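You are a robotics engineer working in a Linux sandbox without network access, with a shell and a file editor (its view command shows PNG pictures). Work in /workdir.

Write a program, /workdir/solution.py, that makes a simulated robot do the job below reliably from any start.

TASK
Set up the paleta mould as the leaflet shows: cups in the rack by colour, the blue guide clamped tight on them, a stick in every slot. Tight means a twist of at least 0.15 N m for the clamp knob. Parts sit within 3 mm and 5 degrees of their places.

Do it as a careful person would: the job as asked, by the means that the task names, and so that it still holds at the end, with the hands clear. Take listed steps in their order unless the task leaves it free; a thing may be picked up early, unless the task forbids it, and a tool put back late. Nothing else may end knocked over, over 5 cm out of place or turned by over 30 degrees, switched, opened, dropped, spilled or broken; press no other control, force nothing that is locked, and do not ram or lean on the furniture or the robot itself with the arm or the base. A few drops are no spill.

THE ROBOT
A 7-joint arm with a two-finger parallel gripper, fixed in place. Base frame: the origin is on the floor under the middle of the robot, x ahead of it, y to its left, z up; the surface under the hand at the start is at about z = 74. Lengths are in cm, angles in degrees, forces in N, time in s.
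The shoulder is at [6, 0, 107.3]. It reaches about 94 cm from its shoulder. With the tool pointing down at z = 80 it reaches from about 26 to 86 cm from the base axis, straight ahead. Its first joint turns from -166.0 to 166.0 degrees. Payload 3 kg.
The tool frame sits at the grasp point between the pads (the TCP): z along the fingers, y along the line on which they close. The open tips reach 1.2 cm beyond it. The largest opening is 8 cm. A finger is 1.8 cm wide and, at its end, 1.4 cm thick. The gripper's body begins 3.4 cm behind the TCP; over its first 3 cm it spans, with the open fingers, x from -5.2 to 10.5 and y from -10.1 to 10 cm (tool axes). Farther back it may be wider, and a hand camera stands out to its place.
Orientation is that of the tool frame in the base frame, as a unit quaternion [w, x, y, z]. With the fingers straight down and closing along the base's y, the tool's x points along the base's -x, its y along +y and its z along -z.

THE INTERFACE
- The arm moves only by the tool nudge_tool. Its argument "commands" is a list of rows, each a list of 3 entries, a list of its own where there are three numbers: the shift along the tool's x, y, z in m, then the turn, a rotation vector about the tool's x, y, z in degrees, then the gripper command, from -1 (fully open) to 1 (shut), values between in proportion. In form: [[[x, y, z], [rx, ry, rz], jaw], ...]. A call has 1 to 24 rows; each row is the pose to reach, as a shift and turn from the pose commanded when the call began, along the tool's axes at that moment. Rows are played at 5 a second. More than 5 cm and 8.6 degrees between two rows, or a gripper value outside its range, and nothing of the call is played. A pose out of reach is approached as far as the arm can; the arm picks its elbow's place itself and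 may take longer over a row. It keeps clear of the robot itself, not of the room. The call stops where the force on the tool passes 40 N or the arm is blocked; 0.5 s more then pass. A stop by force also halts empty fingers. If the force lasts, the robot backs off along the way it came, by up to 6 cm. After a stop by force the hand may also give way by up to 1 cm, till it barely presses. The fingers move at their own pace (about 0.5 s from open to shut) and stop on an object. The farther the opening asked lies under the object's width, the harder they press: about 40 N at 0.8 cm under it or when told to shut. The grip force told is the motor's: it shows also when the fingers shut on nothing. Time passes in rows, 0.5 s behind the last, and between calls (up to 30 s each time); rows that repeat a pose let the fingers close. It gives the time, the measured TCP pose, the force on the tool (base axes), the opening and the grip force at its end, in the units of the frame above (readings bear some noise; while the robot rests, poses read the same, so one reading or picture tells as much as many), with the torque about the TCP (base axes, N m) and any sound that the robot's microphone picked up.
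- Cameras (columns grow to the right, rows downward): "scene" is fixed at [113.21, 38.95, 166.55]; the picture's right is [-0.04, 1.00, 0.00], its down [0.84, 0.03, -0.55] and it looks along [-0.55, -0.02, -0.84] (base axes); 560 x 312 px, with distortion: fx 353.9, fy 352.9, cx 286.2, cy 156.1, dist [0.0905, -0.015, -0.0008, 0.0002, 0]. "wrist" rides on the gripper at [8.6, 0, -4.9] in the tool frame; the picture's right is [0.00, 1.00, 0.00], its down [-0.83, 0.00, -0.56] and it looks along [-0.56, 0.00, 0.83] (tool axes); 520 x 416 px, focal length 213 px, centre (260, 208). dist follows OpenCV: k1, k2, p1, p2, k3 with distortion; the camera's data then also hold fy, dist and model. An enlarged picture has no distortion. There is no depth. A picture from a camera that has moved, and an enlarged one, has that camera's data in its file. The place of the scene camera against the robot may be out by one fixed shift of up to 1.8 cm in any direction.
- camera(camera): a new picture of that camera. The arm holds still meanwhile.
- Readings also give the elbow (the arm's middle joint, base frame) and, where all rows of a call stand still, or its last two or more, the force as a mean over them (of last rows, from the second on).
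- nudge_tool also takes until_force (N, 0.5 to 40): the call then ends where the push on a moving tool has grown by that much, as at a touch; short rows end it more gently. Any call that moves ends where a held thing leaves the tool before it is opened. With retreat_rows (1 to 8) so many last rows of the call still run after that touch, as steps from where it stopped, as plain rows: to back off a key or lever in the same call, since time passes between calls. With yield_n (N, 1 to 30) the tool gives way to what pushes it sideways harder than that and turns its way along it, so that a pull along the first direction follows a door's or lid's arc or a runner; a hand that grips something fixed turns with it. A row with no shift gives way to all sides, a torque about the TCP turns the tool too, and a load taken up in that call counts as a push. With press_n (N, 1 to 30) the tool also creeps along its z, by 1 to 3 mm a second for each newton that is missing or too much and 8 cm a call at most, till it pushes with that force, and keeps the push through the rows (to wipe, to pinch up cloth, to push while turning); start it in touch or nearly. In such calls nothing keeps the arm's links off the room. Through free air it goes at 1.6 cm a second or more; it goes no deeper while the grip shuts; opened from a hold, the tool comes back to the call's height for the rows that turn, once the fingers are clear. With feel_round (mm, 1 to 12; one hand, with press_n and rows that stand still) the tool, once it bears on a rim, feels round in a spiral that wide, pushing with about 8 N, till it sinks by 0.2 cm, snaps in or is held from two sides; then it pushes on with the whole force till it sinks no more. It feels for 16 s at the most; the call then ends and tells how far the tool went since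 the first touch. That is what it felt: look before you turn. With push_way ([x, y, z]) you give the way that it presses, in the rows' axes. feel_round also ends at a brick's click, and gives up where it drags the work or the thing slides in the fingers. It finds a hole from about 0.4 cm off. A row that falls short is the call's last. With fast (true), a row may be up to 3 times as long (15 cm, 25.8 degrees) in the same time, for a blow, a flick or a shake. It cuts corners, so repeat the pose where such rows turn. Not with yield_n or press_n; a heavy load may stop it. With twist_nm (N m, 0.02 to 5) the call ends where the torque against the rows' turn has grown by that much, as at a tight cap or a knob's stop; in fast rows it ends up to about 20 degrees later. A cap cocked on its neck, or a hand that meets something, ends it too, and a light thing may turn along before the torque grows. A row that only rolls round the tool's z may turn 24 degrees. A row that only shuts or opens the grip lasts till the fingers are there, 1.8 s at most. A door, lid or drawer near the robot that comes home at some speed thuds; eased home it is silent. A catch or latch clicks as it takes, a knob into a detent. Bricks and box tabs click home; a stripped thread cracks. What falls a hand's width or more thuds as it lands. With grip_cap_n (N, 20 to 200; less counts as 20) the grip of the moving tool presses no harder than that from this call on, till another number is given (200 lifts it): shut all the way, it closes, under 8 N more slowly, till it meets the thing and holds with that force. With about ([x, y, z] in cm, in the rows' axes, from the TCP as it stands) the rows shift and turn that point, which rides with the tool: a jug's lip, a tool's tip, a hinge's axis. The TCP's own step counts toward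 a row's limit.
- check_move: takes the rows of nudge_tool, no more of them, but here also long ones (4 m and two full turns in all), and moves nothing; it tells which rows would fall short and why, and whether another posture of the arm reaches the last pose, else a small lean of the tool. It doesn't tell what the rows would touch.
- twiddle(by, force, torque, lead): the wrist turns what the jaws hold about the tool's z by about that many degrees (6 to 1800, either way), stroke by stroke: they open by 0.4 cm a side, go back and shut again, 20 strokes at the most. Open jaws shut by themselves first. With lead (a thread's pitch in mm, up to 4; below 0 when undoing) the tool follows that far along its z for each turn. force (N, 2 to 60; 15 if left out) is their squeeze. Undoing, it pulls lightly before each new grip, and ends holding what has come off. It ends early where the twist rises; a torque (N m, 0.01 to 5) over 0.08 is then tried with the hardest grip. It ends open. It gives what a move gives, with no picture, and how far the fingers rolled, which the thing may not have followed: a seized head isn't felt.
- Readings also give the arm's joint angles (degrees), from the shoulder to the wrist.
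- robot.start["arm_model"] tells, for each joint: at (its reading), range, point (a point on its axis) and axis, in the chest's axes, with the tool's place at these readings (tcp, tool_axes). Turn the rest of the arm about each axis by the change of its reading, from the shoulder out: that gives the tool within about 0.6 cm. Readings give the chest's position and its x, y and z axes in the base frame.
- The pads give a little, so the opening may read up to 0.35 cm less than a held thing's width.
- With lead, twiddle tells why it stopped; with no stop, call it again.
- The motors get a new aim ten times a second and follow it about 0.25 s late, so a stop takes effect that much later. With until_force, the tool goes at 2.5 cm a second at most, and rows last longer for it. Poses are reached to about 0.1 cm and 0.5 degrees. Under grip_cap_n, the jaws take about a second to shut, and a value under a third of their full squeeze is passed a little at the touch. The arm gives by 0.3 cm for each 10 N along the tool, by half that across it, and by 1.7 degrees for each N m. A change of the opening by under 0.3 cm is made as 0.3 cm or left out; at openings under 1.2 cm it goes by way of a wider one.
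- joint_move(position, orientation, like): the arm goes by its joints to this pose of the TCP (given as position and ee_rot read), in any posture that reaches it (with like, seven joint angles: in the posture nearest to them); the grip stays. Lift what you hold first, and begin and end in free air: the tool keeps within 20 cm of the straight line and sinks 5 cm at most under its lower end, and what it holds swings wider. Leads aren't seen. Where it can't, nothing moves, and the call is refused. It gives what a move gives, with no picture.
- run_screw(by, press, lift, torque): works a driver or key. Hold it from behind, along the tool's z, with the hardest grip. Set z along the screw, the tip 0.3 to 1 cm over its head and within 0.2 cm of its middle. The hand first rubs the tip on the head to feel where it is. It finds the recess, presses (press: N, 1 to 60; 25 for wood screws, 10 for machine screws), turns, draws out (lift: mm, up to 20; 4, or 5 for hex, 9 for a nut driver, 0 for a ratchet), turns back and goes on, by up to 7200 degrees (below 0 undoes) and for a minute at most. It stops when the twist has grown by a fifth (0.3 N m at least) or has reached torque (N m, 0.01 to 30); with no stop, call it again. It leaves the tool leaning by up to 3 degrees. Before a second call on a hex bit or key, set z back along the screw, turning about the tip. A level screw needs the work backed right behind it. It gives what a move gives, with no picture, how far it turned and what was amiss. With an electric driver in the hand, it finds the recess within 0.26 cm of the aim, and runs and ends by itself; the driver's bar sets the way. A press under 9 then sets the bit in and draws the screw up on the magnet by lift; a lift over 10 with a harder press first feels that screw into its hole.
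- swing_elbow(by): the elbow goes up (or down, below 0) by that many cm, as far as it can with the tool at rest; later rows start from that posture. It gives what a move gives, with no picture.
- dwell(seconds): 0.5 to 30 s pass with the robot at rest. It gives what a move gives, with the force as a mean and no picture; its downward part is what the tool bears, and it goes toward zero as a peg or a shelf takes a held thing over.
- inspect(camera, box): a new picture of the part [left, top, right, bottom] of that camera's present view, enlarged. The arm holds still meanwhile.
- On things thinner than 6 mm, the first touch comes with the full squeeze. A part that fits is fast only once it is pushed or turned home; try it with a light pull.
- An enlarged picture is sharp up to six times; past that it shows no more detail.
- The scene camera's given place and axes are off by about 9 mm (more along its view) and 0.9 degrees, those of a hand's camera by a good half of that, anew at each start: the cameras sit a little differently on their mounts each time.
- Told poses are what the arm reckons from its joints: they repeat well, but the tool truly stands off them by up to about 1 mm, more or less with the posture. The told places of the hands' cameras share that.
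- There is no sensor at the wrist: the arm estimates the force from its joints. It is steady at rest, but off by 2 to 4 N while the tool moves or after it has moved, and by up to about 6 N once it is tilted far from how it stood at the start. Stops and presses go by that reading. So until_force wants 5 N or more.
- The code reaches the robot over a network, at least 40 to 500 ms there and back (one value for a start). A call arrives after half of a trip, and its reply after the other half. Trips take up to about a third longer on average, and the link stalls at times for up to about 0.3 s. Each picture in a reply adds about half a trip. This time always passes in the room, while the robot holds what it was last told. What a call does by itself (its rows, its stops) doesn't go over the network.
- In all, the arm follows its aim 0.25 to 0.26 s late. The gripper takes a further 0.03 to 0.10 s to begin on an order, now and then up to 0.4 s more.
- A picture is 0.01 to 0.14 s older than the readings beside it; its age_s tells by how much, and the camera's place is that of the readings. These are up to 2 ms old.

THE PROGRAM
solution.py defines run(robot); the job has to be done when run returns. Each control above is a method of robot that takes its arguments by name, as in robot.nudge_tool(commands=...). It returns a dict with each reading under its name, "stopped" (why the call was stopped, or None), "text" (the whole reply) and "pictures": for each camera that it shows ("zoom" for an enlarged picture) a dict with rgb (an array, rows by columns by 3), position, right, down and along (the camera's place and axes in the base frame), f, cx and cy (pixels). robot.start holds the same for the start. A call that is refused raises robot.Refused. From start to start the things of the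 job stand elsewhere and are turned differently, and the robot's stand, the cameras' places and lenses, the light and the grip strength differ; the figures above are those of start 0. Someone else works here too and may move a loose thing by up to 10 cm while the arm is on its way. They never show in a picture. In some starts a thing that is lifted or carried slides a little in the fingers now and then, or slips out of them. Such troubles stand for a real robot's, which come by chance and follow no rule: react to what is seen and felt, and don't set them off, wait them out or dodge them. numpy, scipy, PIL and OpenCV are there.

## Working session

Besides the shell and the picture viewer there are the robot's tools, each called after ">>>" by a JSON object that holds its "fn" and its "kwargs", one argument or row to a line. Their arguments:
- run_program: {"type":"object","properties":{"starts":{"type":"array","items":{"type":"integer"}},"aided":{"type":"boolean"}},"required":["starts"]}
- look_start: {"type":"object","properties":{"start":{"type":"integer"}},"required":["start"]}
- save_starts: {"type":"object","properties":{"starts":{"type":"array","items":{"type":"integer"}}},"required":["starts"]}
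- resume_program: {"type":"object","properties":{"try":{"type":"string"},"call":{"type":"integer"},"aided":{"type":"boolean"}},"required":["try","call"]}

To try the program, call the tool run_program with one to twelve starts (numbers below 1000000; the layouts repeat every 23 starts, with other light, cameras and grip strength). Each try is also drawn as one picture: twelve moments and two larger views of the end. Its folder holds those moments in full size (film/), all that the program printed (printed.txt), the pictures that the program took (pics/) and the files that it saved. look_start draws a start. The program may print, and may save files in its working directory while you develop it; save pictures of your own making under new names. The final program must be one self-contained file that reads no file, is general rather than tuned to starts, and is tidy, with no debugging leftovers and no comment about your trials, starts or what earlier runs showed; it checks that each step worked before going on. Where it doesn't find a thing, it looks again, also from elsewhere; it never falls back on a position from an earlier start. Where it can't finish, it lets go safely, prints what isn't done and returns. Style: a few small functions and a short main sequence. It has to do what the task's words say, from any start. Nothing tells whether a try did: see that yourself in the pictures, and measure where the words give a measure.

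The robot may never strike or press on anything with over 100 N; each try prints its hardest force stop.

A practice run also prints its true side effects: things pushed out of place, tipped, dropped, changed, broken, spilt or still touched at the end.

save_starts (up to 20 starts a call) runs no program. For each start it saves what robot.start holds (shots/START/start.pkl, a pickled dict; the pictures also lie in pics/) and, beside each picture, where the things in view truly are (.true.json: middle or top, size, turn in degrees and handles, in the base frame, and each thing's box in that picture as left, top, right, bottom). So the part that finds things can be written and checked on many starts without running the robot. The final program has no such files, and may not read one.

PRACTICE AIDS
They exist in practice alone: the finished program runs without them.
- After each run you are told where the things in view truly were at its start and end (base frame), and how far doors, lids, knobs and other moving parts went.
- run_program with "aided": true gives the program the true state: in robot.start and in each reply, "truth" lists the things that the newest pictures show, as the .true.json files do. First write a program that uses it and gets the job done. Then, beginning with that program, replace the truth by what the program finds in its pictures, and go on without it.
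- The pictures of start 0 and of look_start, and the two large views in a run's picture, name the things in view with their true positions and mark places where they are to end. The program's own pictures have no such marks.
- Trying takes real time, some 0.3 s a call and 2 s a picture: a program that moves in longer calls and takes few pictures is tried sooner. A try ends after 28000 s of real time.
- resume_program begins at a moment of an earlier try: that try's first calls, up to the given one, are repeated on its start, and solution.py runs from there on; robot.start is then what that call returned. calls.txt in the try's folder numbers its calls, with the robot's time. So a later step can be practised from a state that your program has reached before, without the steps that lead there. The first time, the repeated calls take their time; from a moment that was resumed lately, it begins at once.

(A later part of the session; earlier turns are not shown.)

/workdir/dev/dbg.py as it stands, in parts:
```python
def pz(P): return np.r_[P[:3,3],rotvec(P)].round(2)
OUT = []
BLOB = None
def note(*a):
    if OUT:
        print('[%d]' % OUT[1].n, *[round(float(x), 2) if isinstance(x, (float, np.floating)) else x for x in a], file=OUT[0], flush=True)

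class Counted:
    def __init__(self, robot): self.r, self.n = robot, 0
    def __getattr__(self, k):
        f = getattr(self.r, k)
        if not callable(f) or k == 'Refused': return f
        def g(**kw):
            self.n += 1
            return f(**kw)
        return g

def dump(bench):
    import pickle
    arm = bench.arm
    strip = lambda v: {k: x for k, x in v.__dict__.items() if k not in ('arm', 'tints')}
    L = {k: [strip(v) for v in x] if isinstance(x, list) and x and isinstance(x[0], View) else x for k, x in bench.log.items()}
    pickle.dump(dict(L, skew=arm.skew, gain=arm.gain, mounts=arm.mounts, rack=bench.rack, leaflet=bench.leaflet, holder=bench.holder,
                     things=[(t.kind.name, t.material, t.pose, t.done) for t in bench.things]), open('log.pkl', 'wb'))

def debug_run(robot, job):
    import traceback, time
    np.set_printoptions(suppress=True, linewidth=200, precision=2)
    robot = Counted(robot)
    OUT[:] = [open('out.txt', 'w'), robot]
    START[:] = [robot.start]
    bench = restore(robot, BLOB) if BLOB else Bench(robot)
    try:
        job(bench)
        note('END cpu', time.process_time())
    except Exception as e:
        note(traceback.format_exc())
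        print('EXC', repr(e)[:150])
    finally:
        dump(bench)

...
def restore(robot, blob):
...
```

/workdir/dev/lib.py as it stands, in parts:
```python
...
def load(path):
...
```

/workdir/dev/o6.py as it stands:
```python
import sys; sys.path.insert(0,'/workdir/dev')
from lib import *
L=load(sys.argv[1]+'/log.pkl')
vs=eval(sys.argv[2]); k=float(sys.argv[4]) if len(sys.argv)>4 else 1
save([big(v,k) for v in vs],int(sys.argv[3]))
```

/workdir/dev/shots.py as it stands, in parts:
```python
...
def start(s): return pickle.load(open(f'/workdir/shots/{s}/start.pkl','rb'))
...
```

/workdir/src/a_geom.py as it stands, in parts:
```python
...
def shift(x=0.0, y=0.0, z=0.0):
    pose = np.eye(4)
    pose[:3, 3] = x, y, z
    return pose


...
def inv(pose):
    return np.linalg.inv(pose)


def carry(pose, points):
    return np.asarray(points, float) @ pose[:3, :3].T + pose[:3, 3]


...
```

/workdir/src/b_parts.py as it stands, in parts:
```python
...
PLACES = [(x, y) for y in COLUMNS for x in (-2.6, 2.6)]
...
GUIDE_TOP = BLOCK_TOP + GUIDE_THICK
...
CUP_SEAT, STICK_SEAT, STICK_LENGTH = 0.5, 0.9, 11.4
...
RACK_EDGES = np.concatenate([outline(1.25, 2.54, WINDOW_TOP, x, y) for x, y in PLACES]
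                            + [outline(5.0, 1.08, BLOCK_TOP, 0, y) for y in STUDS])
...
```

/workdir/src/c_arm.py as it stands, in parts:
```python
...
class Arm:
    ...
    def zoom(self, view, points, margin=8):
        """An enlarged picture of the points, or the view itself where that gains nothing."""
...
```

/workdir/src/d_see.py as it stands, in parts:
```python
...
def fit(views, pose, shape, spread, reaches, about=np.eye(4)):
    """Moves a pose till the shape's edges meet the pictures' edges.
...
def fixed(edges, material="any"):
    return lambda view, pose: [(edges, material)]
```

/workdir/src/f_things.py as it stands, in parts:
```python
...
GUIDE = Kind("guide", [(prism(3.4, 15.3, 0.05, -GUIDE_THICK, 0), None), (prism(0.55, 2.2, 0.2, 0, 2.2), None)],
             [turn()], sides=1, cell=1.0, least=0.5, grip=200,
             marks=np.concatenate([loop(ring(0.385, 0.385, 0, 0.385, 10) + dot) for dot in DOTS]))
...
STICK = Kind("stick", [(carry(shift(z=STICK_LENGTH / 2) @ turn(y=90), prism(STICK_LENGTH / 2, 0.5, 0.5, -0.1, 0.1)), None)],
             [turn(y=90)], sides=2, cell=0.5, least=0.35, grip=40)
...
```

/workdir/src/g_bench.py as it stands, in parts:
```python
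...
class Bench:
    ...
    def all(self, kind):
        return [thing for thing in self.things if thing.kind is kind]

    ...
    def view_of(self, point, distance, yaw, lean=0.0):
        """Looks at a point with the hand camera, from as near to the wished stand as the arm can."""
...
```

View /workdir/runs/019_start1/film.png

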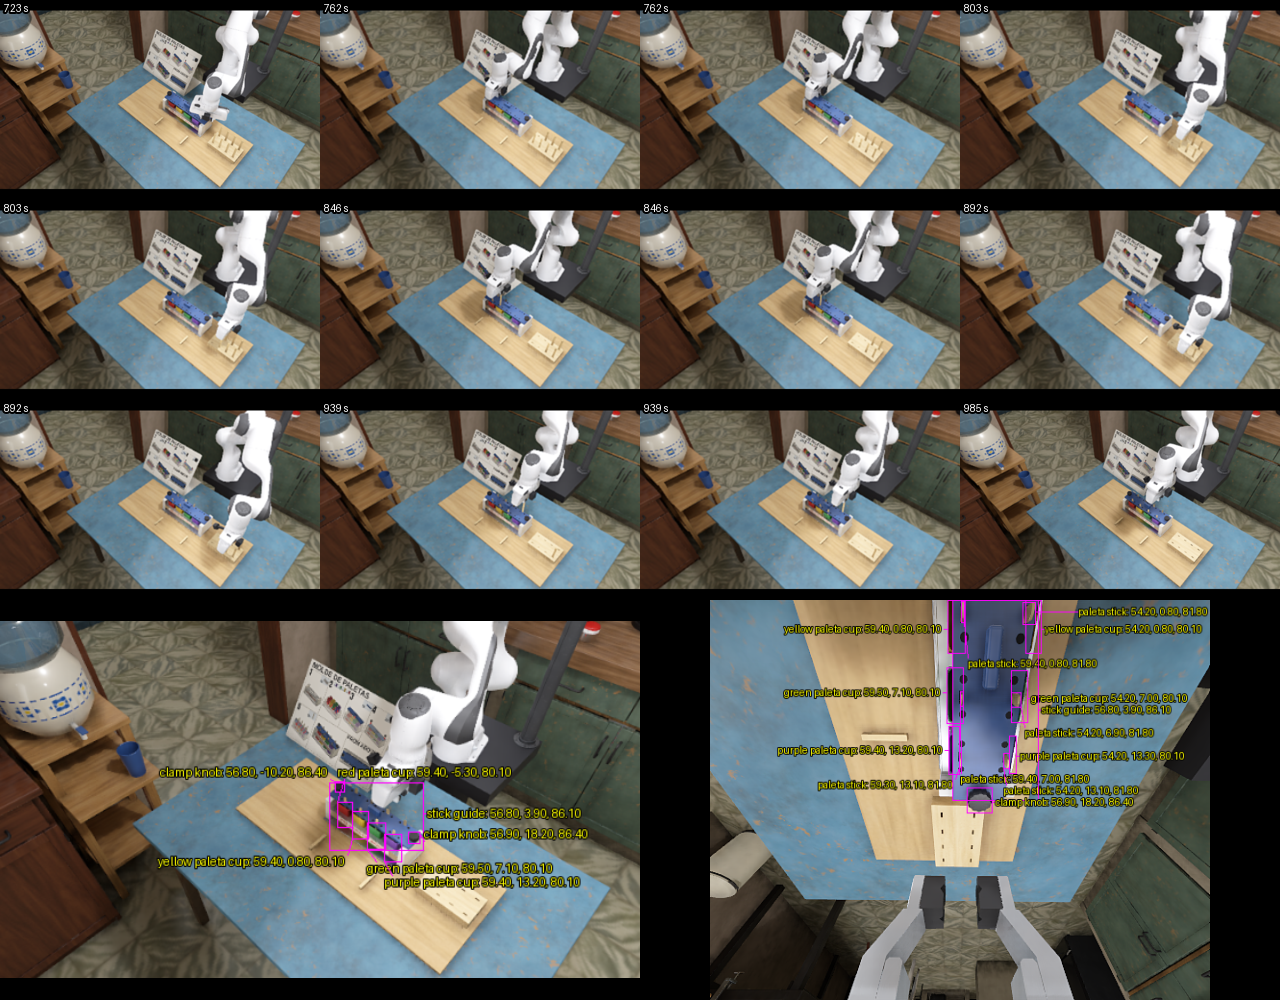

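```bash
cd /workdir && python3 - <<'E'
import json,glob
for f in sorted(glob.glob('shots/1/pics/*.true.json'))[:1]:
    T=json.load(open(f)); print(type(T), T.keys() if isinstance(T,dict) else '')
    for t in (T['things'] if isinstance(T,dict) and 'things' in T else T):
        if 'cup' not in str(t) and 'paleta stick' not in str(t): print(t)
E
cat > dev/t6.py <<'E'

def job(bench):
    arm = bench.arm
    arm.note(arm.robot.dwell(seconds=0.5))
    arm.opening = arm.width
    for s, (x, y) in zip(bench.all(STICK), PLACES): s.pose = bench.rack @ shift(x, y, STICK_SEAT)
    S = bench.log.setdefault('shots', [])
    for p, d, yaw, lean in [((0, 0, 9), 24, 0, 10), ((0, -7, 9), 22, 60, 0), ((0, 7, 9), 22, -60, 0), ((0, 0, 9), 24, 180, 0)]:
        v = bench.view_of(carry(bench.rack, p), d, yaw, lean)
        S.append(arm.zoom(v, carry(bench.rack, RACK_EDGES), 20))
    pose, sh = fit(S, bench.rack, fixed(RACK_EDGES[-8:]), (.3, .3, 0, 0, 0, .5), (.4, .2, .1))
    note('rack', pz(inv(bench.rack) @ pose), sh)
    G = bench.rack @ shift(z=GUIDE_TOP)
    pose, sh = fit(S, G, fixed(GUIDE.marks, 'dark'), (.3, .3, .1, 0, 0, .5), (.4, .2, .1))
    note('guide', pz(inv(G) @ pose), sh)
    r = arm.robot.camera(camera='scene')
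    note(r['truth'])

def run(robot):
    debug_run(robot, job)
E
dev/mk t6 runs/019_start1/sticks.cp
```

```text
<class 'dict'> dict_keys(['time_s', 'things'])
call 332
```

>>> {"fn": "resume_program", "kwargs": {
  "try": "019_start1",
  "call": 545,
  "aided": true
}}

```text
start 1: the program ran to its end; ended at 1011 s after 18 calls; force stops 0; side effects: none; picture: runs/020_start1/film.png
truly, at the start (base frame, cm): red paleta cup middle [60.7, -22.5, 79.6], turned -31.0 degrees; paleta stick middle [62.3, 27.5, 80.9], turned 90.0 degrees; red paleta cup middle [73.0, -34.9, 79.6], turned -136.0 degrees; paleta stick middle [56.3, 27.5, 80.9], turned 90.0 degrees; yellow paleta cup middle [49.6, -17.8, 79.6], turned -135.0 degrees; paleta stick middle [62.3, 31.7, 80.9], turned 90.0 degrees; yellow paleta cup middle [67.9, -17.8, 79.6], turned 161.0 degrees; paleta stick middle [56.3, 31.7, 80.9], turned 90.0 degrees; green paleta cup middle [74.1, -22.7, 79.6], turned 99.0 degrees; paleta stick middle [62.3, 35.9, 80.9], turned 90.0 degrees; green paleta cup middle [54.6, -29.5, 79.6], turned -178.0 degrees; paleta stick middle [56.3, 35.9, 80.9], turned 90.0 degrees; purple paleta cup middle [60.5, -15.5, 79.6], turned 90.0 degrees; paleta stick middle [62.3, 40.1, 80.9], turned 90.0 degrees; purple paleta cup middle [60.4, -32.4, 79.6], turned 90.0 degrees; paleta stick middle [56.3, 40.1, 80.9], turned 90.0 degrees
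truly, at the end (base frame, cm): paleta stick middle [59.4, -5.3, 81.8], turned 90.0 degrees; red paleta cup middle [59.4, -5.3, 80.1], turned -90.0 degrees; paleta stick middle [54.1, -5.5, 81.8], turned 90.0 degrees; paleta stick middle [59.4, 0.8, 81.8], turned 90.0 degrees; yellow paleta cup middle [59.4, 0.8, 80.1], turned -90.0 degrees; paleta stick middle [54.2, 0.8, 81.8], turned 90.0 degrees; green paleta cup middle [59.5, 7.1, 80.1], turned 90.0 degrees; paleta stick middle [59.4, 7.0, 81.8], turned 90.0 degrees; paleta stick middle [54.2, 6.9, 81.8], turned 90.0 degrees; purple paleta cup middle [59.4, 13.2, 80.1], turned 89.0 degrees; paleta stick middle [59.3, 13.1, 81.8], turned 90.0 degrees; paleta stick middle [54.2, 13.1, 81.8], turned 90.0 degrees; stick guide middle [56.8, 3.9, 86.1], turned 90.0 degrees; clamp knob middle [56.9, 18.2, 86.4], turned 91.0 degrees; clamp knob middle [56.8, -10.2, 86.4], turned -75.0 degrees; paleta rack middle [56.9, 4.0, 81.0], turned 90.0 degrees
```

```bash
cd /workdir && cat runs/020_start1/out.txt | cut -c1-3500; python3 dev/o6.py runs/020_start1 "L['shots']" 2 1.3
```

```text
[349] rack [-0.08 -0.03  0.    0.    0.    0.18] 0.34
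[349] guide [-0.22 -0.12  0.05  0.    0.   -0.05] 0.9
[350] [{'name': 'paleta stick', 'centre': [59.4, -5.3, 81.8], 'size': [1.0, 0.2, 11.4], 'yaw': 90.0, 'tilt': 1, 'foot_top_z': [76.1, 87.5]}, {'name': 'red paleta cup', 'centre': [59.4, -5.3, 80.1], 'size': [5.1, 2.5, 8.8], 'yaw': -90.0, 'tilt': 0, 'foot_top_z': [75.7, 84.5]}, {'name': 'paleta stick', 'centre': [54.1, -5.5, 81.8], 'size': [1.0, 0.2, 11.4], 'yaw': 90.0, 'tilt': 0, 'foot_top_z': [76.1, 87.5]}, {'name': 'paleta stick', 'centre': [59.4, 0.8, 81.8], 'size': [1.0, 0.2, 11.4], 'yaw': 90.0, 'tilt': 0, 'foot_top_z': [76.1, 87.5]}, {'name': 'yellow paleta cup', 'centre': [59.4, 0.8, 80.1], 'size': [5.1, 2.5, 8.8], 'yaw': -90.0, 'tilt': 0, 'foot_top_z': [75.7, 84.5]}, {'name': 'paleta stick', 'centre': [54.2, 0.8, 81.8], 'size': [1.0, 0.2, 11.4], 'yaw': 90.0, 'tilt': 0, 'foot_top_z': [76.1, 87.5]}, {'name': 'green paleta cup', 'centre': [59.5, 7.1, 80.1], 'size': [5.1, 2.5, 8.8], 'yaw': 90.0, 'tilt': 0, 'foot_top_z': [75.7, 84.5]}, {'name': 'paleta stick', 'centre': [59.4, 7.0, 81.8], 'size': [1.0, 0.2, 11.4], 'yaw': 90.0, 'tilt': 0, 'foot_top_z': [76.1, 87.5]}, {'name': 'paleta stick', 'centre': [54.2, 6.9, 81.8], 'size': [1.0, 0.2, 11.4], 'yaw': 90.0, 'tilt': 0, 'foot_top_z': [76.1, 87.5]}, {'name': 'purple paleta cup', 'centre': [59.4, 13.2, 80.1], 'size': [5.1, 2.5, 8.8], 'yaw': 89.0, 'tilt': 0, 'foot_top_z': [75.7, 84.5]}, {'name': 'paleta stick', 'centre': [59.3, 13.1, 81.8], 'size': [1.0, 0.2, 11.4], 'yaw': 90.0, 'tilt': 0, 'foot_top_z': [76.1, 87.5]}, {'name': 'paleta stick', 'centre': [54.2, 13.1, 81.8], 'size': [1.0, 0.2, 11.4], 'yaw': 90.0, 'tilt': 0, 'foot_top_z': [76.1, 87.5]}, {'name': 'stick guide', 'centre': [56.8, 3.9, 86.1], 'size': [30.6, 6.8, 3.0], 'yaw': 90.0, 'tilt': 0, 'foot_top_z': [84.6,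 87.6]}, {'name': 'clamp knob', 'centre': [56.9, 18.2, 86.4], 'size': [2.9, 2.9, 2.1], 'yaw': 91.0, 'tilt': 0, 'foot_top_z': [85.4, 87.5]}, {'name': 'clamp knob', 'centre': [56.8, -10.2, 86.4], 'size': [2.9, 2.9, 2.1], 'yaw': -75.0, 'tilt': 0, 'foot_top_z': [85.4, 87.5]}, {'name': 'paleta rack', 'centre': [56.9, 4.0, 81.0], 'size': [31.0, 12.0, 11.6], 'yaw': 90.0, 'tilt': 0, 'foot_top_z': [75.2, 86.8]}]
[350] END cpu 1.22
```

View /workdir/v/a.png

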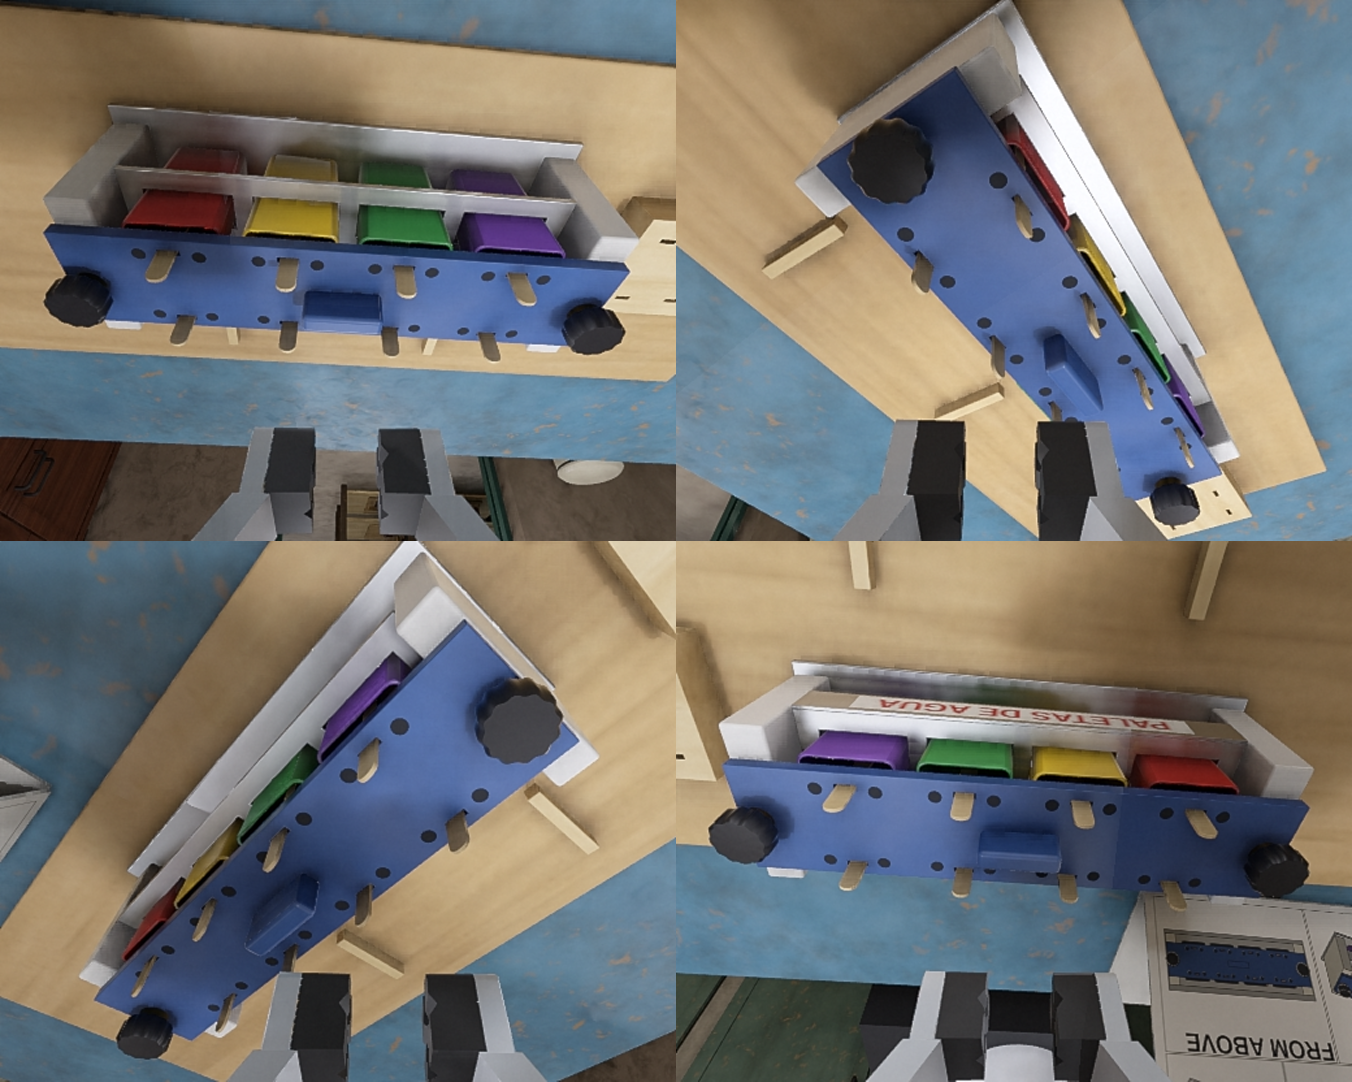

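```bash
cd /workdir && python3 - <<'E'
s=open('dev/dbg.py').read()
s=s.replace('''            self.n += 1
            return f(**kw)
''','''            self.n += 1
            r = f(**kw)
            if r.get('truth'): self.truth = r['truth']; self.truths.append((self.n, r['truth']))
            extra = {x: r[x] for x in r if x not in KNOWN}
            stop = r.get('stopped')
            if extra or (stop and 'as was asked' not in stop and 'twist at' not in stop): note('  !', k, 't=%.1f' % r.get('t', 0), stop and stop[:110], extra, r.get('position'), r.get('width'))
            return r
''')
s=s.replace("def __init__(self, robot): self.r, self.n = robot, 0","def __init__(self, robot): self.r, self.n, self.truth, self.truths = robot, 0, None, []")
s=s.replace("class Counted:","KNOWN = {'stopped', 't', 'position', 'force', 'mean force', 'wrist_torque', 'width', 'grip_force', 'fingers rolled', 'strokes', 'pictures', 'text', 'truth', 'chest position', 'chest axes', 'elbow', 'joint angles', 'ee_rot'}\nclass Counted:")
s=s.replace("pickle.dump(dict(L, skew","pickle.dump(dict(L, truths=OUT[1].truths, skew")
s=s.replace("restore(robot, BLOB) if BLOB else","restore(robot, BLOB) if BLOB and robot.start.get('t', 1) > 0 else")
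open('dev/dbg.py','w').write(s)
E
dev/mk t7
```

```text
(no output)
```

>>> {"fn": "run_program", "kwargs": {
  "starts": [2,3,4,5,6,10],
  "aided": true
}}

```text
start 2: the program ran to its end; ended at 1106 s after 587 calls; force stops 0; side effects: none; picture: runs/021_start2/film.png
truly, at the start (base frame, cm): red paleta cup middle [66.5, 19.2, 79.6], turned -148.0 degrees; paleta stick middle [35.2, 60.0, 80.9], turned 135.0 degrees; red paleta cup middle [89.7, 13.4, 76.4], turned -49.0 degrees; paleta stick middle [31.0, 55.8, 80.9], turned 135.0 degrees; yellow paleta cup middle [59.0, 20.6, 79.6], turned 2.0 degrees; paleta stick middle [32.3, 63.0, 80.9], turned 135.0 degrees; yellow paleta cup middle [79.2, 34.8, 79.6], turned -57.0 degrees; paleta stick middle [28.0, 58.7, 80.9], turned 135.0 degrees; green paleta cup middle [81.6, 23.6, 79.6], turned 139.0 degrees; paleta stick middle [29.3, 65.9, 80.9], turned 135.0 degrees; green paleta cup middle [73.5, 10.1, 79.6], turned -84.0 degrees; paleta stick middle [25.1, 61.7, 80.9], turned 135.0 degrees; purple paleta cup middle [68.5, 29.8, 79.6], turned -158.0 degrees; paleta stick middle [26.3, 68.9, 80.9], turned 135.0 degrees; purple paleta cup middle [78.6, 16.5, 79.6], turned 64.0 degrees; paleta stick middle [22.1, 64.7, 80.9], turned 135.0 degrees
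truly, at the end (base frame, cm): red paleta cup middle [56.4, 34.7, 80.1], turned -45.0 degrees; paleta stick middle [35.2, 60.0, 80.9], turned 135.0 degrees; paleta stick middle [31.0, 55.7, 80.9], turned 135.0 degrees; paleta stick middle [32.3, 63.0, 80.9], turned 135.0 degrees; yellow paleta cup middle [52.1, 39.3, 80.1], turned 135.0 degrees; paleta stick middle [28.0, 58.7, 80.9], turned 135.0 degrees; paleta stick middle [29.3, 65.9, 80.9], turned 135.0 degrees; green paleta cup middle [47.7, 43.5, 80.1], turned -45.0 degrees; paleta stick middle [25.1, 61.7, 80.9], turned 135.0 degrees; paleta stick middle [26.3, 68.9, 80.9], turned 135.0 degrees; purple paleta cup middle [43.3, 47.9, 80.1], turned -45.0 degrees; paleta stick middle [22.1, 64.7, 80.9], turned 135.0 degrees; stick guide middle [48.1, 39.5, 86.1], turned 135.0 degrees; clamp knob middle [58.1, 29.5, 86.4], turned 172.0 degrees; clamp knob middle [40.5, 81.4, 75.3], turned 136.0 degrees; paleta work board middle [52.0, 43.5, 76.1], turned 135.0 degrees
EXC Trouble('the knob is out of reach')

start 3: the simulator could not run this start; take another

start 4: the simulator could not run this start; take another

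start 5: the simulator could not run this start; take another

start 6: the program ran to its end; ended at 1347 s after 616 calls; force stops 0; side effects: none; picture: runs/021_start6/film.png
truly, at the start (base frame, cm): red paleta cup middle [60.5, -23.5, 79.6], turned 90.0 degrees; paleta stick middle [62.3, 27.5, 80.9], turned 90.0 degrees; red paleta cup middle [73.4, -27.3, 79.6], turned 35.0 degrees; paleta stick middle [56.3, 27.5, 80.9], turned 90.0 degrees; yellow paleta cup middle [55.2, -15.5, 79.6], turned -4.0 degrees; paleta stick middle [62.3, 31.7, 80.9], turned 90.0 degrees; yellow paleta cup middle [69.8, -16.3, 79.6], turned -8.0 degrees; paleta stick middle [56.3, 31.7, 80.9], turned 90.0 degrees; green paleta cup middle [68.0, -23.5, 79.6], turned 90.0 degrees; paleta stick middle [62.3, 35.9, 80.9], turned 90.0 degrees; green paleta cup middle [48.6, -31.8, 79.6], turned -25.0 degrees; paleta stick middle [56.3, 35.9, 80.9], turned 90.0 degrees; purple paleta cup middle [60.5, -15.5, 79.6], turned 90.0 degrees; paleta stick middle [62.3, 40.1, 80.9], turned 90.0 degrees; purple paleta cup middle [64.9, -35.9, 79.6], turned -88.0 degrees; paleta stick middle [56.3, 40.1, 80.9], turned 90.0 degrees
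truly, at the end (base frame, cm): paleta stick middle [59.5, -5.5, 81.8], turned 90.0 degrees; red paleta cup middle [59.6, -5.4, 80.1], turned 90.0 degrees; paleta stick middle [54.3, -5.4, 81.8], turned 90.0 degrees; yellow paleta cup middle [54.4, 0.8, 80.1], turned 90.0 degrees; paleta stick middle [59.5, 0.8, 81.8], turned 89.0 degrees; yellow paleta cup middle [59.6, 0.8, 80.1], turned 90.0 degrees; paleta stick middle [54.3, 0.7, 81.8], turned 90.0 degrees; green paleta cup middle [59.6, 7.0, 80.1], turned -90.0 degrees; paleta stick middle [59.5, 6.9, 81.8], turned 89.0 degrees; green paleta cup middle [54.4, 7.0, 80.1], turned 90.0 degrees; paleta stick middle [54.3, 6.9, 81.8], turned 90.0 degrees; purple paleta cup middle [59.6, 13.2, 80.1], turned 90.0 degrees; paleta stick middle [59.6, 13.0, 81.8], turned 90.0 degrees; purple paleta cup middle [54.4, 13.2, 80.1], turned 91.0 degrees; paleta stick middle [54.3, 13.1, 81.8], turned 89.0 degrees; stick guide middle [56.9, 3.8, 86.1], turned 90.0 degrees

start 10: the program ran to its end; ended at 1231 s after 527 calls; force stops 0; side effects: none; picture: runs/021_start10/film.png
truly, at the start (base frame, cm): red paleta cup middle [33.5, 60.5, 79.6], turned -180.0 degrees; paleta stick middle [-17.5, 62.3, 80.9], turned -180.0 degrees; red paleta cup middle [43.0, 76.4, 79.6], turned -179.0 degrees; paleta stick middle [-17.5, 56.3, 80.9], turned -180.0 degrees; yellow paleta cup middle [27.7, 55.0, 79.6], turned 98.0 degrees; paleta stick middle [-21.7, 62.3, 80.9], turned -180.0 degrees; yellow paleta cup middle [28.2, 67.9, 79.6], turned 77.0 degrees; paleta stick middle [-21.7, 56.3, 80.9], turned -180.0 degrees; green paleta cup middle [34.5, 78.2, 79.6], turned 177.0 degrees; paleta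 stick middle [-25.9, 62.3, 80.9], turned -180.0 degrees; green paleta cup middle [36.7, 50.5, 79.6], turned -121.0 degrees; paleta stick middle [-25.9, 56.3, 80.9], turned -180.0 degrees; purple paleta cup middle [25.5, 60.5, 79.6], turned -180.0 degrees; paleta stick middle [-30.1, 62.3, 80.9], turned -180.0 degrees; purple paleta cup middle [44.2, 58.7, 79.6], turned 97.0 degrees; paleta stick middle [-30.1, 56.3, 80.9], turned -180.0 degrees
truly, at the end (base frame, cm): red paleta cup middle [15.2, 59.6, 80.1], turned -180.0 degrees; paleta stick middle [15.0, 59.6, 81.8], turned 180.0 degrees; yellow paleta cup middle [9.0, 59.6, 80.1], turned -180.0 degrees; green paleta cup middle [2.8, 59.5, 80.1], turned -180.0 degrees; paleta stick middle [-25.9, 62.3, 80.9], turned -180.0 degrees; paleta stick middle [-25.9, 56.3, 80.9], turned -180.0 degrees; purple paleta cup middle [-3.4, 59.4, 80.1], turned 0.0 degrees; paleta stick middle [-30.1, 62.3, 80.9], turned -180.0 degrees; paleta stick middle [-30.1, 56.3, 80.9], turned -180.0 degrees; stick guide middle [5.8, 56.9, 86.1], turned -180.0 degrees; clamp knob middle [20.1, 57.0, 86.4], turned 134.0 degrees; clamp knob middle [-8.3, 56.8, 86.4], turned -75.0 degrees; paleta work board middle [6.0, 62.5, 76.1], turned -180.0 degrees; paleta rack middle [5.9, 56.9, 81.0], turned -180.0 degrees
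EXC ValueError('operands could not be broadcast together with shapes (28,28,28) (28,28,28,3) ')
```

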